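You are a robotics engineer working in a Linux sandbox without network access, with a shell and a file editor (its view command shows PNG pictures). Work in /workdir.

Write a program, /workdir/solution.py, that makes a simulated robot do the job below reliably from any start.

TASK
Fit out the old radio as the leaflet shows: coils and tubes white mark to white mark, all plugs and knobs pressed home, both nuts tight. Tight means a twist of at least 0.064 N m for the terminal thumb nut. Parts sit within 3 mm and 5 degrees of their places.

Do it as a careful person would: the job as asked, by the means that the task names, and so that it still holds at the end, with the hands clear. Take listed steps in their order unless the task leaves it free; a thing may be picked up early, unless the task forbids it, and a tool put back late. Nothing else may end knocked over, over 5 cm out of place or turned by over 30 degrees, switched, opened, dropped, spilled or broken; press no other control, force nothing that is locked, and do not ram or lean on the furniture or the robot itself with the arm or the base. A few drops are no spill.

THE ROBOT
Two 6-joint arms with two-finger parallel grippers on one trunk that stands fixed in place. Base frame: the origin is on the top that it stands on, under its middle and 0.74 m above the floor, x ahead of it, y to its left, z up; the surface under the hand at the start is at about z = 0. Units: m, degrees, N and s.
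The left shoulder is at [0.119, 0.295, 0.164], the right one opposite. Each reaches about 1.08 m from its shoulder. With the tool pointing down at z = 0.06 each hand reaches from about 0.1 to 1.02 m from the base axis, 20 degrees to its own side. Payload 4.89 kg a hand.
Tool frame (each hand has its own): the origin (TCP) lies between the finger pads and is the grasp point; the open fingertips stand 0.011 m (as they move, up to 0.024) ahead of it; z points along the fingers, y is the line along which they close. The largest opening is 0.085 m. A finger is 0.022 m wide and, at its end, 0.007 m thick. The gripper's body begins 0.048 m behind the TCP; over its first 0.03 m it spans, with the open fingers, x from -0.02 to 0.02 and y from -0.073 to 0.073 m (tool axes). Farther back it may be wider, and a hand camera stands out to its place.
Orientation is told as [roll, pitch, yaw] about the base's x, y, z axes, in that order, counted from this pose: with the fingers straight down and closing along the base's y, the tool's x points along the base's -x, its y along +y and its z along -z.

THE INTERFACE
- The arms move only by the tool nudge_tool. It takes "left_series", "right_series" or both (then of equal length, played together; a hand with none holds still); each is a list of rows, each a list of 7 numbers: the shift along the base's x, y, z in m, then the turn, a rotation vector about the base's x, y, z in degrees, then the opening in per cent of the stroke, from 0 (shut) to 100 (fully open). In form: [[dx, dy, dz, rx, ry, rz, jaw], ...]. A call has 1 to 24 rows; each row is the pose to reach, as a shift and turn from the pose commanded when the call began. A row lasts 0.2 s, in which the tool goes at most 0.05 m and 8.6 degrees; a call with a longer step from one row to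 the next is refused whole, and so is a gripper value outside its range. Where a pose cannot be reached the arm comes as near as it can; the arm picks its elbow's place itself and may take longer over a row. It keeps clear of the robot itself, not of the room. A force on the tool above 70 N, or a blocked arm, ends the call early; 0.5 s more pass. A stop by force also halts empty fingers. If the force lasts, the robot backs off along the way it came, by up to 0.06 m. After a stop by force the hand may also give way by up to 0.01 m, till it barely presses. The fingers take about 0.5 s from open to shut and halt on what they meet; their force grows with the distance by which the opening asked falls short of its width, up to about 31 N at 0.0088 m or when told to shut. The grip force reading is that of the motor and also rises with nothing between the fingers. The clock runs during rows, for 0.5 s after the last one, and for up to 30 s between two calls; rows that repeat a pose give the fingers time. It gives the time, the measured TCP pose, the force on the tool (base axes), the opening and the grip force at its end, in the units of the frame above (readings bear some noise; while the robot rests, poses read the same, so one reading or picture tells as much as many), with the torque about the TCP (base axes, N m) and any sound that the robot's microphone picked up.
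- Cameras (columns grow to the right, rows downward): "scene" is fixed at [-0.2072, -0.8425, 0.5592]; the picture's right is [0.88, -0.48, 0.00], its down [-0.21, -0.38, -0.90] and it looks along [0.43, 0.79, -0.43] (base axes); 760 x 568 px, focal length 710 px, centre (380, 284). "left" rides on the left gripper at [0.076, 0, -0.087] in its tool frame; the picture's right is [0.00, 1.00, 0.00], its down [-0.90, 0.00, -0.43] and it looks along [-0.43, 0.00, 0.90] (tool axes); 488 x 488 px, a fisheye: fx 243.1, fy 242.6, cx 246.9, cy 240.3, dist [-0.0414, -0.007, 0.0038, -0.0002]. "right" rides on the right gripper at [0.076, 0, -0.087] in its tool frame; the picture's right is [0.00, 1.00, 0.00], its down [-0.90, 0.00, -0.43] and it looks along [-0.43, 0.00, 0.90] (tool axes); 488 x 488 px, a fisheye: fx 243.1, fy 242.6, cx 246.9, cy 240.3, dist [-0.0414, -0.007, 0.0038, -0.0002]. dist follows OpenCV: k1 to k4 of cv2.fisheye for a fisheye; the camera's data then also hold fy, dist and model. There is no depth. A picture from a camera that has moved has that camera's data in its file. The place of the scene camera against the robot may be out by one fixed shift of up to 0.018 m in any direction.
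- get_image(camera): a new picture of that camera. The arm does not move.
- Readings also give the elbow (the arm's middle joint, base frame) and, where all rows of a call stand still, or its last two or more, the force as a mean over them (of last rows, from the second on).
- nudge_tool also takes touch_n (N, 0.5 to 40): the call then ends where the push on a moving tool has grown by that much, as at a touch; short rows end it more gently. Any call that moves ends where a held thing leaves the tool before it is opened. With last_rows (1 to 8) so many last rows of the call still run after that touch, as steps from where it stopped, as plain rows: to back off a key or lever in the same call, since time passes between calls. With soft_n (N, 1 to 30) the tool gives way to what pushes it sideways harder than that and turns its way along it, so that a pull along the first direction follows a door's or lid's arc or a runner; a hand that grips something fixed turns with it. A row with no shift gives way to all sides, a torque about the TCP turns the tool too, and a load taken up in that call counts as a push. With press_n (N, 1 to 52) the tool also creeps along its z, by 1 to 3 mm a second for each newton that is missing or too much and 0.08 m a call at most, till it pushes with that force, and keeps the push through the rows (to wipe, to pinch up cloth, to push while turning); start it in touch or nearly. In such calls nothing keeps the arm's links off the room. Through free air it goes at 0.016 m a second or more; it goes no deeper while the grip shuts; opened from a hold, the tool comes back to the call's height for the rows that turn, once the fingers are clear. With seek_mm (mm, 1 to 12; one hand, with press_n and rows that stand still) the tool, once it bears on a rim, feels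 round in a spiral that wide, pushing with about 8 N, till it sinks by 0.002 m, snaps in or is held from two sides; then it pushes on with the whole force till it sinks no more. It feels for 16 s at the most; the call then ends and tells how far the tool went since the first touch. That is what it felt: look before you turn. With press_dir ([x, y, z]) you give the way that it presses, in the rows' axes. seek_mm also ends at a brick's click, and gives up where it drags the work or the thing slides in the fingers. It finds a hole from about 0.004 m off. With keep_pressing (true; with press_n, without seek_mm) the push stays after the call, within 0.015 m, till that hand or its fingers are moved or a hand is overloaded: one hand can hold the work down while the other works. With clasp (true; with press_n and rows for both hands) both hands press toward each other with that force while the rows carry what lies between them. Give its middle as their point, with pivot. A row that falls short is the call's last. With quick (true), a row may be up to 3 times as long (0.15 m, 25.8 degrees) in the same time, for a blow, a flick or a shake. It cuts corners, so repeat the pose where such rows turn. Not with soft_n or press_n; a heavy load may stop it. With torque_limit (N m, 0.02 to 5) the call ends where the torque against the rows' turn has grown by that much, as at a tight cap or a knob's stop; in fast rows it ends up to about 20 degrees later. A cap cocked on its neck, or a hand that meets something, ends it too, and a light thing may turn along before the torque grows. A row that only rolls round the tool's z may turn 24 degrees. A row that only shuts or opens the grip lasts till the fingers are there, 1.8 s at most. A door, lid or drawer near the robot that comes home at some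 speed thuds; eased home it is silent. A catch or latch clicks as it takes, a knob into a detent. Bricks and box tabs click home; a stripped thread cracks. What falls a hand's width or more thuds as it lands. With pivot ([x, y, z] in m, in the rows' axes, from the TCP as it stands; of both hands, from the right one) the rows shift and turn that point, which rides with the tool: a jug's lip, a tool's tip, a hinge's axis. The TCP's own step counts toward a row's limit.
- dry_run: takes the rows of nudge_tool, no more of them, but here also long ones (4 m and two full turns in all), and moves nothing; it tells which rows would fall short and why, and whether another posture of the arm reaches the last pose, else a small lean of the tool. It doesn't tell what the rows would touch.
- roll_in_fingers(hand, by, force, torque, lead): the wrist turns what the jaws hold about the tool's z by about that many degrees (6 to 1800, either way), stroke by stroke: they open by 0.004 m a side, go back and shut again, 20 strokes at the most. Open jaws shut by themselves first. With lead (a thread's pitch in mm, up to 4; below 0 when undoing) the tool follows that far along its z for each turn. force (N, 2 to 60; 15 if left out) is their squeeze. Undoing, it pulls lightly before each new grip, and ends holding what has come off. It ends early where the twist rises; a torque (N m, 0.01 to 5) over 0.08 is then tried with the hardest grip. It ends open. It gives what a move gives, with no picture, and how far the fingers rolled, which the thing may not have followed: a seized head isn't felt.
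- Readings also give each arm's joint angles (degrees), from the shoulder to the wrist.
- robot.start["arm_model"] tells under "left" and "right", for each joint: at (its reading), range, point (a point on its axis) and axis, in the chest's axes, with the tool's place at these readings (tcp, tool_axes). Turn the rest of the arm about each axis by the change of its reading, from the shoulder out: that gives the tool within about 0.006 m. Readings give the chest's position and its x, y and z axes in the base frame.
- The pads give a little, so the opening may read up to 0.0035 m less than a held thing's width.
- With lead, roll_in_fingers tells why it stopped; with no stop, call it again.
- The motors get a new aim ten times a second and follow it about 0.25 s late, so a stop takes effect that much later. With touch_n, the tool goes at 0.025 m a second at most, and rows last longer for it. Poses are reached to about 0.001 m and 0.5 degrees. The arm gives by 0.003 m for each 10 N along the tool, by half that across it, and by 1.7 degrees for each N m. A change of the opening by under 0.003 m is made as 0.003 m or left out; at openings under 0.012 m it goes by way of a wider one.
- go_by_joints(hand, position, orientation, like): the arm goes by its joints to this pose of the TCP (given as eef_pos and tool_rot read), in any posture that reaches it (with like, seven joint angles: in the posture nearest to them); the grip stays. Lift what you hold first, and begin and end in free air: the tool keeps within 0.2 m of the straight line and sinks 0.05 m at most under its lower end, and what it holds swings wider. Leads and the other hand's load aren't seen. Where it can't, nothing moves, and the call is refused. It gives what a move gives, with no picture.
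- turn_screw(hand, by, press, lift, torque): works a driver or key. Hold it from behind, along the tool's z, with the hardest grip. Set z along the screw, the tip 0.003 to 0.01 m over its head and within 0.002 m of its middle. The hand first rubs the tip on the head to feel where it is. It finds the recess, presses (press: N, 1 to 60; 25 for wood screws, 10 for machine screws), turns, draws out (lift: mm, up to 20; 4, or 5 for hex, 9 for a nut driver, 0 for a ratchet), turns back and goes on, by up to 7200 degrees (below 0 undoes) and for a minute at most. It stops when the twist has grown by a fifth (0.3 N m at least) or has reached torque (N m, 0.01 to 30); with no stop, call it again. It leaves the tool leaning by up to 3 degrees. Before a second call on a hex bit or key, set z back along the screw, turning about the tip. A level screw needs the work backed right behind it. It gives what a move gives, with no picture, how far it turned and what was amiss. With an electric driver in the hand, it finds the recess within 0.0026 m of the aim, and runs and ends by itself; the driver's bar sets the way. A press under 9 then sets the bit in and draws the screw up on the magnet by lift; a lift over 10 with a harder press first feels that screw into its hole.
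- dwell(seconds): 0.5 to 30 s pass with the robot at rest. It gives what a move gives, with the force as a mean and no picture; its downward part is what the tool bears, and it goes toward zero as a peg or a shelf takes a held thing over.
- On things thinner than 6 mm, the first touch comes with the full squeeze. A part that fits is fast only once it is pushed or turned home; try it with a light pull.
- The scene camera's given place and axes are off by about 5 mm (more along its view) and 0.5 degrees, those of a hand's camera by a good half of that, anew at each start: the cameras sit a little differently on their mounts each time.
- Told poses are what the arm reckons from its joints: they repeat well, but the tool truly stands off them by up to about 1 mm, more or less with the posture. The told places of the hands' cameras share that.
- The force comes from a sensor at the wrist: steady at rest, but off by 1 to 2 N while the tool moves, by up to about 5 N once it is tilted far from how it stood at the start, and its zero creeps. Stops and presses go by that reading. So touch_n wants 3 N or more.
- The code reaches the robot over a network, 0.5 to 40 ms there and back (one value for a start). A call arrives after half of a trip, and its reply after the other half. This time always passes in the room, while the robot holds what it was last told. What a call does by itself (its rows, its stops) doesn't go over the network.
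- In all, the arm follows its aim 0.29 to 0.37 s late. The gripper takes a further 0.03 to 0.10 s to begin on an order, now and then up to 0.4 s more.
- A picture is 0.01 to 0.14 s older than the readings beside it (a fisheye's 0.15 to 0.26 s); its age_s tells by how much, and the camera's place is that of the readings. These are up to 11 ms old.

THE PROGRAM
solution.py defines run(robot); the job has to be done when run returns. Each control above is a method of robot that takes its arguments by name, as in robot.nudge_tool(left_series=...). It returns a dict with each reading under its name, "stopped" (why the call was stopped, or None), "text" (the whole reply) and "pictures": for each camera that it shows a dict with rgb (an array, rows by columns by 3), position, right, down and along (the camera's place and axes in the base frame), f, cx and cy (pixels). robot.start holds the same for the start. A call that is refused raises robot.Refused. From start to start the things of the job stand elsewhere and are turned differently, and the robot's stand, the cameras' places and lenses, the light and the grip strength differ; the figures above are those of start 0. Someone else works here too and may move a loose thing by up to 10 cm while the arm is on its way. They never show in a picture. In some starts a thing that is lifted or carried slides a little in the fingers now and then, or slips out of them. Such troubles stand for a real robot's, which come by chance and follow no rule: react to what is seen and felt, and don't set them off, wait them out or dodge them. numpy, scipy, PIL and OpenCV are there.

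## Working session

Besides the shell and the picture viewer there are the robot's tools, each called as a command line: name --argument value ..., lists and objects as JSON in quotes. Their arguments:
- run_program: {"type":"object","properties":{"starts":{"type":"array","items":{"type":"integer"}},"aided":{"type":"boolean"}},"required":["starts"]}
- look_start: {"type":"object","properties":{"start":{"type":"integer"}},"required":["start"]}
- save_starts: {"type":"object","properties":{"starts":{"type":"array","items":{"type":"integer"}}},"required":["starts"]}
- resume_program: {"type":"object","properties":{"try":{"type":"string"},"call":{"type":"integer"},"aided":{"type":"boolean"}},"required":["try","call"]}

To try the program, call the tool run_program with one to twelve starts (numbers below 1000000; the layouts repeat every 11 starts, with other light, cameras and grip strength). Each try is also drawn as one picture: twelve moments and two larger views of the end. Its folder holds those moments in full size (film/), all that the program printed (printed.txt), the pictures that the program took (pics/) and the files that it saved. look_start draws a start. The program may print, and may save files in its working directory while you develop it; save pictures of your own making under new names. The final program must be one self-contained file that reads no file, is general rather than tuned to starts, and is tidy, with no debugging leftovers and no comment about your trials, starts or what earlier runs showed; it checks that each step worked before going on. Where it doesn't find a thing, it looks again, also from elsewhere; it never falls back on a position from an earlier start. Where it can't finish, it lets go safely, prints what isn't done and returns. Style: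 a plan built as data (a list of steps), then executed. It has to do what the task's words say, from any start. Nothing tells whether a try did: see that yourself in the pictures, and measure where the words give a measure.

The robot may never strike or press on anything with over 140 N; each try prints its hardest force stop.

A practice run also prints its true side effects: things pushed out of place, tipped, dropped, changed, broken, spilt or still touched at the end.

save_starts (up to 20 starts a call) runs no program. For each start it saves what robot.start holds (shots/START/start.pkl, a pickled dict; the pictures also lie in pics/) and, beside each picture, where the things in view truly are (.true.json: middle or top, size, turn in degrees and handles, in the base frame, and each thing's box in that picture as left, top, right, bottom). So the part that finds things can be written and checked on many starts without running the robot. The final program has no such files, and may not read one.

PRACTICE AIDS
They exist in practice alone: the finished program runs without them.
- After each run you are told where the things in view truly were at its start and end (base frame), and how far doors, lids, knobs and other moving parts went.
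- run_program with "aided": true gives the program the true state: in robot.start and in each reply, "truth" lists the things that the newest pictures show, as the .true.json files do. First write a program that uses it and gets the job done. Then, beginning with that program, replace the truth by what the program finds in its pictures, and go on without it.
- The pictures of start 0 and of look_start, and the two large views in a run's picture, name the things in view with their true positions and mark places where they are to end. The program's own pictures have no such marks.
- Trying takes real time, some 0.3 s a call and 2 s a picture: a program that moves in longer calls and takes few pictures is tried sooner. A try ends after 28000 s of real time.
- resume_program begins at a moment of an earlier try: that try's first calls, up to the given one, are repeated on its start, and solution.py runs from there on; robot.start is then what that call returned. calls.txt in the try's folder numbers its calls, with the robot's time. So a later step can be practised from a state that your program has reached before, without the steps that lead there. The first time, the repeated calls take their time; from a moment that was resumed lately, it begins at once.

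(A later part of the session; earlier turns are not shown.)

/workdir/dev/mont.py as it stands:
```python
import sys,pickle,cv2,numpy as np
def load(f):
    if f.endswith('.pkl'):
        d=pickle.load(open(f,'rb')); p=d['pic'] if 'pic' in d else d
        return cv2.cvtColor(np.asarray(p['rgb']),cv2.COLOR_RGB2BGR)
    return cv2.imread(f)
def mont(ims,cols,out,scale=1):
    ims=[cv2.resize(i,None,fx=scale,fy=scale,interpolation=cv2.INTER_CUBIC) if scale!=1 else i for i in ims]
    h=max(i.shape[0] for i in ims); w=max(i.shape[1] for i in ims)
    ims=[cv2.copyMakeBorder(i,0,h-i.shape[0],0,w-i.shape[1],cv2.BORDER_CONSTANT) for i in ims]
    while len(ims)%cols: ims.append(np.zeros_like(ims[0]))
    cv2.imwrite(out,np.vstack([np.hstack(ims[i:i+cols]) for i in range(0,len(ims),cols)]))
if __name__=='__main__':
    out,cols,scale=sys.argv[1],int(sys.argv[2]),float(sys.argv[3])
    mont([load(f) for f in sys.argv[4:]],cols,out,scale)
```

run_program --starts '[6]' --aided true

```text
start 6: the program ran to its end; ended at 209 s after 79 calls; force stops 0; side effects: none; picture: runs/008_start6/film.png
truly, at the start (base frame, m): breadboard radio middle [0.288, 0.026, 0.033], turned -88.0 degrees; green radio coil middle [0.136, 0.286, 0.017], turned 155.0 degrees; red radio coil middle [0.429, 0.171, 0.017], turned 152.0 degrees; detector tube middle [0.428, 0.067, 0.017], turned 169.0 degrees; amplifier tube middle [0.344, 0.476, 0.017], turned 119.0 degrees; amplifier tube middle [0.485, 0.402, 0.017], turned -39.0 degrees; amplifier tube middle [0.444, 0.284, 0.017], turned -41.0 degrees; tuning dial middle [0.234, -0.389, 0.013], turned -70.0 degrees; tuning dial middle [0.407, -0.354, 0.013], turned 8.0 degrees; filament knob middle [0.474,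 -0.23, 0.013], turned 29.0 degrees; terminal thumb nut middle [0.486, -0.06, 0.006], turned 106.0 degrees; terminal thumb nut middle [0.395, -0.201, 0.006], turned 85.0 degrees; leaflet middle [0.62, 0.066, 0.133], turned -89.0 degrees; tube holder middle [0.333, 0.355, 0.01], turned -90.0 degrees
truly, at the end (base frame, m): breadboard radio middle [0.288, 0.026, 0.033], turned -88.0 degrees; green radio coil middle [0.136, 0.286, 0.017], turned 155.0 degrees; red radio coil middle [0.429, 0.171, 0.017], turned 152.0 degrees; detector tube middle [0.428, 0.067, 0.017], turned 169.0 degrees; amplifier tube middle [0.344, 0.476, 0.017], turned 119.0 degrees; amplifier tube middle [0.485, 0.402, 0.017], turned -39.0 degrees; amplifier tube middle [0.444, 0.284, 0.017], turned -41.0 degrees; tuning dial middle [0.234, -0.389, 0.013], turned -70.0 degrees; tuning dial middle [0.245, 0.067, 0.066], turned 13.0 degrees; filament knob middle [0.244, -0.015, 0.054], turned 30.0 degrees; terminal thumb nut middle [0.486, -0.06, 0.006], turned 106.0 degrees; terminal thumb nut middle [0.244, -0.075, 0.044], turned 67.0 degrees; leaflet middle [0.62, 0.066, 0.133], turned -89.0 degrees; tube holder middle [0.333, 0.355, 0.01], turned -90.0 degrees
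02, 0.01] gap 0.018 30.5 err [-0.7  0.5 -0.2] 0.37 
in hand [ 1.02 -0.02  0.01] 0.603929714660446
radio [ 0.04 -0.15  0.26] 0.010547155664724934 0.568148478820507
nut touch d=[-0.2  0.5  7.5] None right t 83.4 pos [0.2433, -0.0748, 0.0702] rot [-0.2, -0.1, 0.3] F [1.1, -0.1, -0.4] T [-0.08, 0.07, 0.01] gap 0.018 30.8 err [0. 0. 0.] 0.0 stopped in row 12 (right hand): the force on the t
rolled d=[ 1.  -0.1  7.1] None right t 110.5 pos [0.2445, -0.0754, 0.0698] rot [-0.1, 0.1, -0.1] F [-0.2, 0.0, 0.0] T [-0.02, -0.02, -0.02] gap 0.0279 0.2 err [ 1.2 -0.6 -0.4] 0.46 
    {'fingers rolled': 360.0, 'strokes': 4}
[{'name': 'breadboard radio', 'centre': [0.288, 0.026, 0.033], 'size': [0.36, 0.176, 0.066], 'yaw': -88.0, 'tilt': 0, 'foot_top_z': [0.0, 0.066]}, {'name': 'terminal thumb nut', 'centre': [0.486, -0.06, 0.006], 'size': [0.018, 0.018, 0.011], 'yaw': 106.0, 'tilt': 0, 'foot_top_z': [0.0, 0.011]}, {'name': 'terminal thumb nut', 'centre': [0.244, -0.075, 0.047], 'size': [0.018, 0.018, 0.011], 'yaw': 68.0, 'tilt': 0, 'foot_top_z': [0.042, 0.053]}]
wall 238.88180994987488 sim 110.5
rolled d=[0.7 0.1 5.3] None right t 159.7 pos [0.2442, -0.0752, 0.068] rot [-0.6, 0.6, -0.1] F [-0.1, -0.7, -0.3] T [0.08, 0.0, -0.03] gap 0.0258 0.2 err [-0.3  0.2 -1.8] 0.71 
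    {'fingers rolled': 720.0, 'strokes': 6}
[{'name': 'breadboard radio', 'centre': [0.288, 0.026, 0.033], 'size': [0.36, 0.176, 0.066], 'yaw': -88.0, 'tilt': 0, 'foot_top_z': [0.0, 0.066]}, {'name': 'terminal thumb nut', 'centre': [0.486, -0.06, 0.006], 'size': [0.018, 0.018, 0.011], 'yaw': 106.0, 'tilt': 0, 'foot_top_z': [0.0, 0.011]}, {'name': 'terminal thumb nut', 'centre': [0.244, -0.075, 0.045], 'size': [0.018, 0.018, 0.011], 'yaw': 68.0, 'tilt': 0, 'foot_top_z': [0.04, 0.051]}]
wall 333.967919588089 sim 159.7
rolled d=[0.9 0.2 2.5] None right t 208.5 pos [0.2444, -0.0751, 0.0652] rot [-0.8, 0.7, -0.9] F [-0.4, 0.1, -0.1] T [-0.02, -0.06, -0.01] gap 0.0258 0.1 err [ 0.2  0.1 -2.8] 0.83 
    {'fingers rolled': 721.0, 'strokes': 6}
[{'name': 'breadboard radio', 'centre': [0.288, 0.026, 0.033], 'size': [0.36, 0.176, 0.066], 'yaw': -88.0, 'tilt': 0, 'foot_top_z': [0.0, 0.066]}, {'name': 'terminal thumb nut', 'centre': [0.486, -0.06, 0.006], 'size': [0.018, 0.018, 0.011], 'yaw': 106.0, 'tilt': 0, 'foot_top_z': [0.0, 0.011]}, {'name': 'terminal thumb nut', 'centre': [0.244, -0.075, 0.044], 'size': [0.018, 0.018, 0.011], 'yaw': 67.0, 'tilt': 0, 'foot_top_z': [0.038, 0.049]}]
wall 437.32581663131714 sim 208.5
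```

```bash
cd /workdir; cut -c1-250 runs/008_start6/printed.txt | sed 's/stopped in row.*//; s/ right t / t /' | head -60; python3 dev/mont.py pics/m1.png 4 0.9 runs/008_start6/{dial_hover,dial_held,dial_above,dial_after,knob_held,nut_held,nut_above,nut_721}.pkl
```

```text
dial fit [ 0.55235516 -0.51705981  0.01191746] 0.47653022614252893
down t 5.8 pos [0.408, -0.3541, 0.0336] rot [0.1, -0.1, -0.1] F [-0.3, -0.5, 0.6] T [0.03, -0.05, 0.01] gap 0.05 0.0 err [0.4 0.4 0.1] 0.17 
grip t 7.5 pos [0.408, -0.3542, 0.0331] rot [0.0, -0.1, -0.1] F [-0.3, 0.3, 0.1] T [-0.08, -0.04, 0.02] gap 0.0337 30.8 err [ 0.4  0.3 -0.4] 0.14 
in hand [-0.48  0.06 -0.21] 0.5696671322552005
radio [-0.08  0.45 -0.38] 0.02389383429057649 0.6345079924533943
touch (3, 0) d=[ 0.2 -2.7 15.2] None t 15.5 pos [0.2453, 0.0641, 0.0993] rot [0.1, -0.1, -0.1] F [-0.2, 0.0, 0.8] T [-0.02, -0.04, 0.0] gap 0.0337 30.3 err [0. 0. 0.] 0.0 
out d=[ 0.2 -2.8 18.2] None t 16.4 pos [0.2453, 0.064, 0.1023] rot [0.1, -0.1, -0.1] F [-0.1, 0.3, -0.4] T [-0.05, -0.01, -0.02] gap 0.0337 30.6 err [0.1 0.2 0.2] 0.17 
touch (0, 2) d=[ 1.2  0.  13.2] None t 19.3 pos [0.2463, 0.0668, 0.0973] rot [0.1, -0.1, -0.1] F [-0.6, -0.3, -0.3] T [0.02, -0.07, 0.0] gap 0.0337 30.4 err [0. 0. 0.] 0.0 
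out d=[ 3.1  0.4 18.1] None t 20.4 pos [0.2482, 0.0672, 0.1022] rot [0.0, 0.4, 0.4] F [-0.5, 0.1, -0.8] T [-0.03, -0.07, -0.03] gap 0.0337 30.4 err [1.1 0.4 0.1] 0.57 
touch (-1.2, 0) d=[ 1.1  0.3 12.5] None t 23.4 pos [0.2462, 0.0671, 0.0966] rot [0.0, 0.4, 0.4] F [-0.9, -0.2, -0.4] T [-0.02, -0.12, -0.01] gap 0.0337 30.3 err [0. 0. 0.] 0.0 
out d=[-0.1  2.1 18.2] None t 24.4 pos [0.245, 0.0689, 0.1023] rot [-0.4, -0.2, -0.1] F [-0.5, 0.0, -0.8] T [-0.01, -0.07, -0.04] gap 0.0337 31.1 err [-0.1  0.9  0.2] 0.46 
touch (0, 0) d=[ 0.5  0.5 12.7] None t 27.6 pos [0.2456, 0.0673, 0.0968] rot [-0.5, -0.2, -0.1] F [0.0, -0.5, -0.8] T [-0.1, -0.09, -0.02] gap 0.0337 30.2 err [0. 0. 0.] 0.0 
10.7 d=[ 0.3  0.1 12.2] None t 28.4 pos [0.2454, 0.0669, 0.0963] rot [0.0, -0.3, -0.1] F [2.5, -0.9, 0.5] T [-0.1, -0.09, -0.01] gap 0.0337 30.2 err [0.3 0.1 1.5] 0.32 
8.7 d=[ 0.4 -0.2  9.4] None t 29.3 pos [0.2455, 0.0666, 0.0935] rot [0.4, -0.1, -0.1] F [3.9, -2.0, 0.7] T [-0.07, -0.07, 0.01] gap 0.0337 30.6 err [ 0.4 -0.2  0.7] 0.42 
6.7 d=[0.3 0.2 8. ] None t 30.1 pos [0.2454, 0.067, 0.0921] rot [0.2, -0.1, -0.1] F [3.7, -4.4, 1.5] T [-0.11, -0.11, 0.0] gap 0.0337 30.9 err [0.3 0.2 1.3] 0.24 
4.7 d=[ 0.3 -0.3  5.6] None t 31.0 pos [0.2454, 0.0665, 0.0897] rot [0.4, -0.1, -0.1] F [3.1, -1.6, 0.9] T [-0.04, -0.17, 0.0] gap 0.0337 30.7 err [ 0.3 -0.3  0.9] 0.42 
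2.7 d=[0.1 0.1 4.4] None t 31.8 pos [0.2452, 0.0669, 0.0885] rot [0.2, -0.1, -0.1] F [3.6, -3.4, 1.3] T [-0.15, -0.16, 0.02] gap 0.0337 30.0 err [0.1 0.1 1.7] 0.24 
0.7 d=[-0.  0.  4.] None t 32.7 pos [0.2451, 0.0668, 0.0881] rot [0.3, -0.1, -0.1] F [2.6, -1.8, 6.1] T [-0.14, -0.14, 0.0] gap 0.0337 30.7 err [-0.   0.   3.3] 0.33 
-1.3 d=[-0.   0.   3.9] None t 33.5 pos [0.2451, 0.0668, 0.088] rot [0.3, -0.1, -0.1] F [2.4, -2.2, 9.3] T [-0.2, -0.11, -0.02] gap 0.0337 30.6 err [-0.   0.   5.2] 0.33 
-3.3 d=[-0.1  0.   3.6] None t 34.4 pos [0.245, 0.0668, 0.0877] rot [0.3, -0.1, -0.1] F [1.8, -3.6, 14.2] T [-0.17, -0.05, -0.01] gap 0.0337 30.9 err [-0.1  0.   6.9] 0.33 
-5.3 d=[-0.1  0.1  3.4] None t 35.2 pos [0.245, 0.0669, 0.0875] rot [0.4, -0.1, -0.2] F [0.9, -5.0, 19.0] T [-0.17, -0.03, -0.04] gap 0.0337 30.8 err [-0.1  0.1  8.7] 0.46 
-7.3 d=[-0.   0.2  1.4] None t 36.1 pos [0.2451, 0.067, 0.0855] rot [0.4, -0.1, -0.3] F [0.5, -5.5, 19.5] T [-0.14, -0.06, -0.12] gap 0.0333 30.6 err [-0.   0.2  8.7] 0.51 
-9.3 d=[ 0.4 -0.2 -0.9] snap t 36.9 pos [0.2455, 0.0666, 0.0832] rot [0.4, -0.1, -0.2] F [1.2, -6.3, 20.3] T [-0.15, -0.02, -0.08] gap 0.0333 29.6 err [ 0.4 -0.2  8.4] 0.46 
[{'name': 'breadboard radio', 'centre': [0.288, 0.026, 0.033], 'size': [0.36, 0.176, 0.066], 'yaw': -88.0, 'tilt': 0, 'foot_top_z': [0.0, 0.066]}, {'name': 'tuning dial', 'centre': [0.234, -0.389, 0.013], 'size': [0.07, 0.07, 0.025], 'yaw': -70.0, 't
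wall 97.34749221801758 sim 41.3
knob fit [-0.06208955 -1.26703703 -0.03466338] 0.5769953745590234
down t 47.5 pos [0.4729, -0.2309, 0.0337] rot [0.4, 0.0, -0.2] F [0.0, -0.1, 0.3] T [0.0, 0.01, 0.0] gap 0.0401 0.1 err [-1.   0.4  0.7] 0.45 
grip t 49.2 pos [0.4729, -0.2309, 0.0338] rot [0.4, 0.0, -0.2] F [-0.3, -0.2, 0.5] T [0.01, -0.05, -0.02] gap 0.0241 31.0 err [-1.   0.4  0.8] 0.45 
in hand [ 0.09 -0.02 -0.03] 0.6305857222489668
radio [-0.26 -0.96  0.41] 0.059014560541663354 0.618248082585302
touch (0, 0) d=[-0.2 -0.1 13.7] None t 56.9 pos [0.2431, -0.0153, 0.0857] rot [0.4, 0.0, -0.2] F [0.2, -0.4, 0.9] T [-0.02, 0.05, 0.01] gap 0.0241 31.2 err [0. 0. 0.] 0.0 
11.7 d=[-0.3  0.3 11.7] None t 57.7 pos [0.243, -0.0149, 0.0837] rot [-0.1, -0.1, 0.3] F [-0.4, 0.2, 0.2] T [-0.04, -0.06, 0.0] gap 0.0241 30.7 err [-0.3  0.3  0. ] 0.33 
9.7 d=[-0.3  0.3  9.6] None t 58.5 pos [0.243, -0.0149, 0.0816] rot [-0.1, -0.1, 0.3] F [0.1, -0.2, 0.0] T [-0.02, 0.02, -0.01] gap 0.0241 31.0 err [-0.3  0.3 -0.1] 0.33 
7.7 d=[-0.4  0.1  7.2] None t 59.4 pos [0.2429, -0.0151, 0.0792] rot [-0.1, -0.1, 0.3] F [0.0, -0.1, 0.5] T [-0.01, 0.0, -0.01] gap 0.0241 30.6 err [-0.4  0.1 -0.5] 0.33 
5.7 d=[-0.2  0.4  6.1] None t 60.2 pos [0.2431, -0.0148, 0.0781] rot [-0.1, -0.1, 0.3] F [-0.1, 0.1, 0.3] T [-0.03, 0.01, 0.01] gap 0.0241 30.9 err [-0.2  0.4  0.4] 0.33 
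3.7 d=[-0.2  0.1  4.7] None t 61.1 pos [0.2431, -0.0151, 0.0767] rot [-0.1, -0.1, 0.3] F [-0.3, -0.3, 2.4] T [0.0, 0.01, 0.0] gap 0.0241 30.9 err [-0.2  0.1  1. ] 0.33 
1.7 d=[-0.2  0.1  4.6] None t 61.9 pos [0.2431, -0.0151, 0.0766] rot [0.0, -0.1, 0.3] F [-1.3, -2.1, 8.5] T [0.01, 0.08, 0.0] gap 0.0241 30.7 err [-0.2  0.1  2.9] 0.32 
-0.3 d=[-0.2  0.1  4.5] None t 62.8 pos [0.2431, -0.0151, 0.0765] rot [0.0, -0.1, 0.3] F [-2.0, -2.6, 11.8] T [-0.01, 0.06, 0.0] gap 0.0241 31.2 err [-0.2  0.1  4.8] 0.32 
-2.3 d=[-0.1  0.1  4.4] None t 63.6 pos [0.2432, -0.0151, 0.0764] rot [-0.1, -0.1, 0.3] F [-2.7, -3.9, 17.0] T [-0.05, 0.1, -0.01] gap 0.0241 31.1 err [-0.1  0.1  6.7] 0.33 
-4.3 d=[-0.2 -0.   3.2] snap t 64.5 pos [0.2431, -0.0152, 0.0752] rot [-0.2, -0.2, 0.3] F [-4.2, -5.6, 19.8] T [-0.09, 0.04, 0.0] gap 0.0241 30.9 err [-0.2 -0.   7.5] 0.41 
[{'name': 'breadboard radio', 'centre': [0.288, 0.026, 0.033], 'size': [0.36, 0.176, 0.066], 'yaw': -88.0, 'tilt': 0, 'foot_top_z': [0.0, 0.066]}, {'name': 'filament knob', 'centre': [0.244, -0.015, 0.054], 'size': [0.042, 0.042, 0.025], 'yaw': 30.0,
wall 154.50280737876892 sim 68.3
nut fit [ 0.70125596  0.05726292 -0.018591  ] 0.8200993469895503
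down t 73.9 pos [0.3951, -0.2004, 0.0254] rot [-0.2, -0.1, 0.3] F [-0.3, 0.3, 0.6] T [-0.07, -0.03, 0.01] gap 0.0347 0.0 err [-0.6  0.5 -0.1] 0.37 
grip t 75.5 pos [0.395, -0.2004, 0.0253] rot [-0.2, -0.1, 0.3] F [-0.1, 0.1, 0.5] T [-0.03, 0.02, 0.01] gap 0.018 30.5 err [-0.7  0.5 -0.2] 0.37 
in hand [ 1.02 -0.02  0.01] 0.603929714660446
radio [ 0.04 -0.15  0.26] 0.010547155664724934 0.568148478820507
nut touch d=[-0.2  0.5  7.5] None t 83.4 pos [0.2433, -0.0748, 0.0702] rot [-0.2, -0.1, 0.3] F [1.1, -0.1, -0.4] T [-0.08, 0.07, 0.01] gap 0.018 30.8 err [0. 0. 0.] 0.0 
rolled d=[ 1.  -0.1  7.1] None t 110.5 pos [0.2445, -0.0754, 0.0698] rot [-0.1, 0.1, -0.1] F [-0.2, 0.0, 0.0] T [-0.02, -0.02, -0.02] gap 0.0279 0.2 err [ 1.2 -0.6 -0.4] 0.46 
    {'fingers rolled': 360.0, 'strokes': 4}
[{'name': 'breadboard radio', 'centre': [0.288, 0.026, 0.033], 'size': [0.36, 0.176, 0.066], 'yaw': -88.0, 'tilt': 0, 'foot_top_z': [0.0, 0.066]}, {'name': 'terminal thumb nut', 'centre': [0.486, -0.06, 0.006], 'size': [0.018, 0.018, 0.011], 'yaw': 1
wall 238.88180994987488 sim 110.5
rolled d=[0.7 0.1 5.3] None t 159.7 pos [0.2442, -0.0752, 0.068] rot [-0.6, 0.6, -0.1] F [-0.1, -0.7, -0.3] T [0.08, 0.0, -0.03] gap 0.0258 0.2 err [-0.3  0.2 -1.8] 0.71 
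    {'fingers rolled': 720.0, 'strokes': 6}
[{'name': 'breadboard radio', 'centre': [0.288, 0.026, 0.033], 'size': [0.36, 0.176, 0.066], 'yaw': -88.0, 'tilt': 0, 'foot_top_z': [0.0, 0.066]}, {'name': 'terminal thumb nut', 'centre': [0.486, -0.06, 0.006], 'size': [0.018, 0.018, 0.011], 'yaw': 1
wall 333.967919588089 sim 159.7
rolled d=[0.9 0.2 2.5] None t 208.5 pos [0.2444, -0.0751, 0.0652] rot [-0.8, 0.7, -0.9] F [-0.4, 0.1, -0.1] T [-0.02, -0.06, -0.01] gap 0.0258 0.1 err [ 0.2  0.1 -2.8] 0.83 
    {'fingers rolled': 721.0, 'strokes': 6}
[{'name': 'breadboard radio', 'centre': [0.288, 0.026, 0.033], 'size': [0.36, 0.176, 0.066], 'yaw': -88.0, 'tilt': 0, 'foot_top_z': [0.0, 0.066]}, {'name': 'terminal thumb nut', 'centre': [0.486, -0.06, 0.006], 'size': [0.018, 0.018, 0.011], 'yaw': 1
wall 437.32581663131714 sim 208.5
```

View /workdir/pics/m1.png

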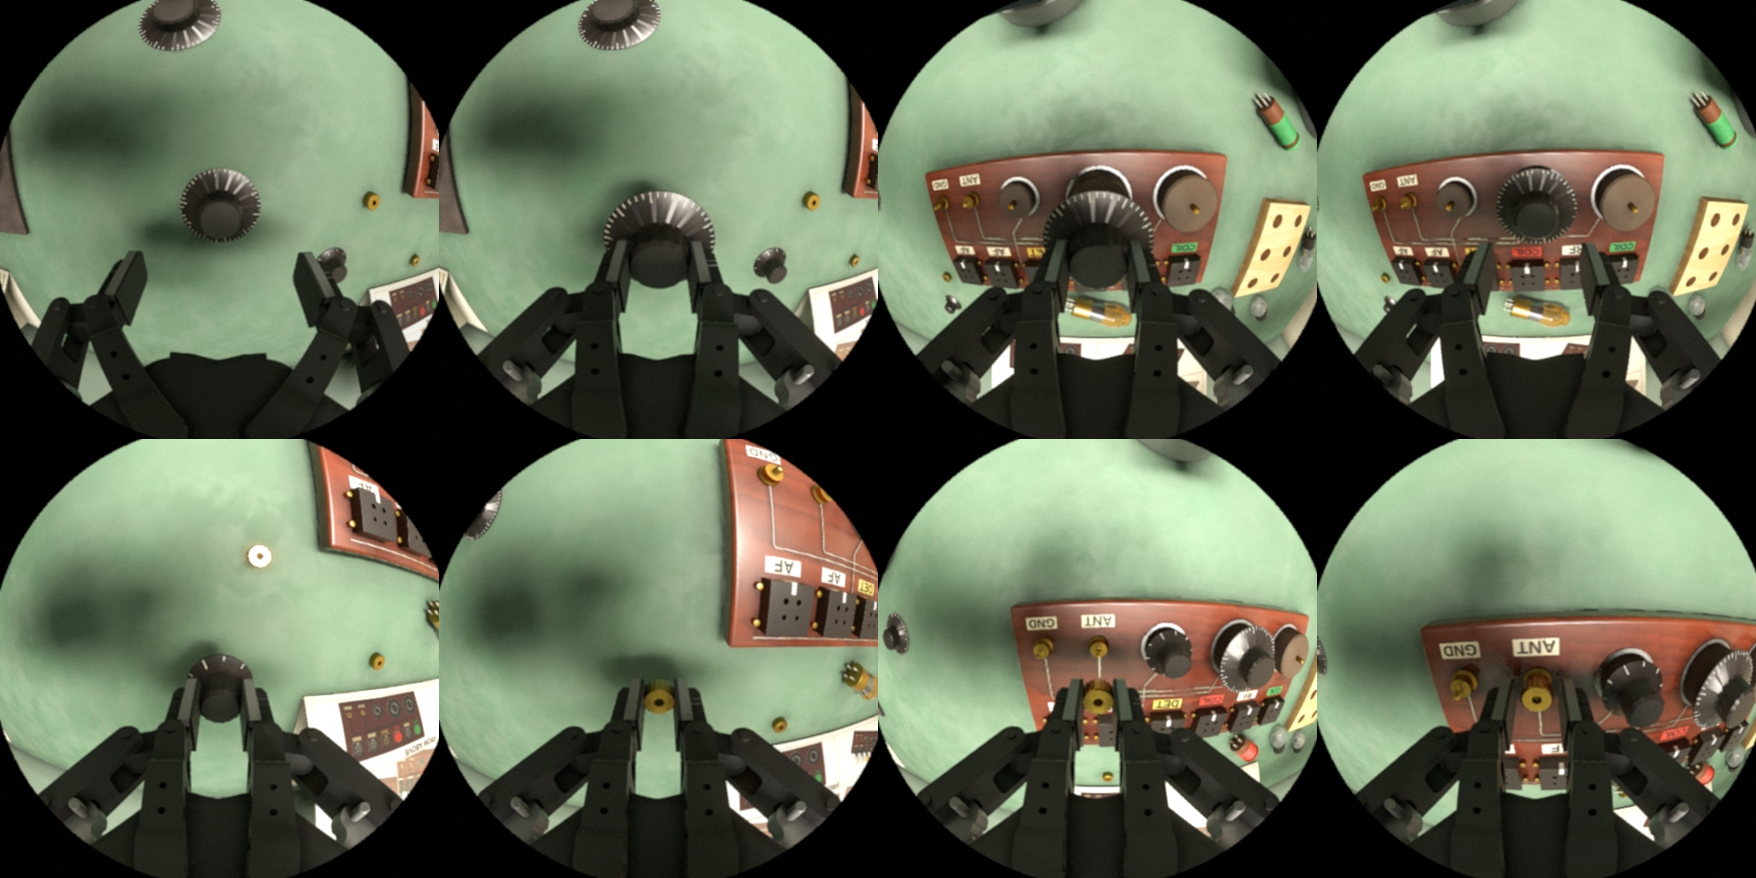

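```bash
cd /workdir && ls runs/008_start6/film; python3 - <<'EOF'
import sys,glob; sys.path.insert(0,'dev')
from mont import *
fs=sorted(glob.glob('runs/008_start6/film/*'))
ims=[cv2.imread(f) for f in fs if f.endswith('png')]
print([i.shape for i in ims])
ims=[i[i.shape[0]//5:i.shape[0]*4//5,i.shape[1]*2//5:i.shape[1]*4//5] for i in ims[4:12]]
mont(ims,4,'pics/m1.png',1.3)
EOF
python3 - <<'EOF'
import json,glob
for s in range(11):
    T={}
    for f in glob.glob(f'/workdir/shots/{s}/pics/*.true.json'):
        for t in json.load(open(f))['things']: T[t['name'],tuple(t['centre'])]=t
    print(s,len(T),sorted(set((k[0],tuple(t['size'])) for k,t in T.items() if not any(w in k[0] for w in ('coil','tube','dial','knob','nut','radio','leaflet'))))[:3],[ (k[1]) for k in T if 'peg board' in k[0]])
EOF
```

```text
00_0s.png
01_12s.png
02_19s.png
03_30s.png
04_41s.png
05_48s.png
06_59s.png
07_64s.png
08_77s.png
09_110s.png
10_160s.png
11_209s.png
[(400, 640, 3), (400, 640, 3), (400, 640, 3), (400, 640, 3), (400, 640, 3), (400, 640, 3), (400, 640, 3), (400, 640, 3), (400, 640, 3), (400, 640, 3), (400, 640, 3), (400, 640, 3)]
0 14 [] []
1 13 [] []
2 14 [] []
3 13 [] []
4 14 [] []
5 13 [] []
6 14 [] []
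7 14 [] []
8 15 [('large clock wheel', (0.046, 0.046, 0.035))] []
9 13 [] []
10 13 [] []
```

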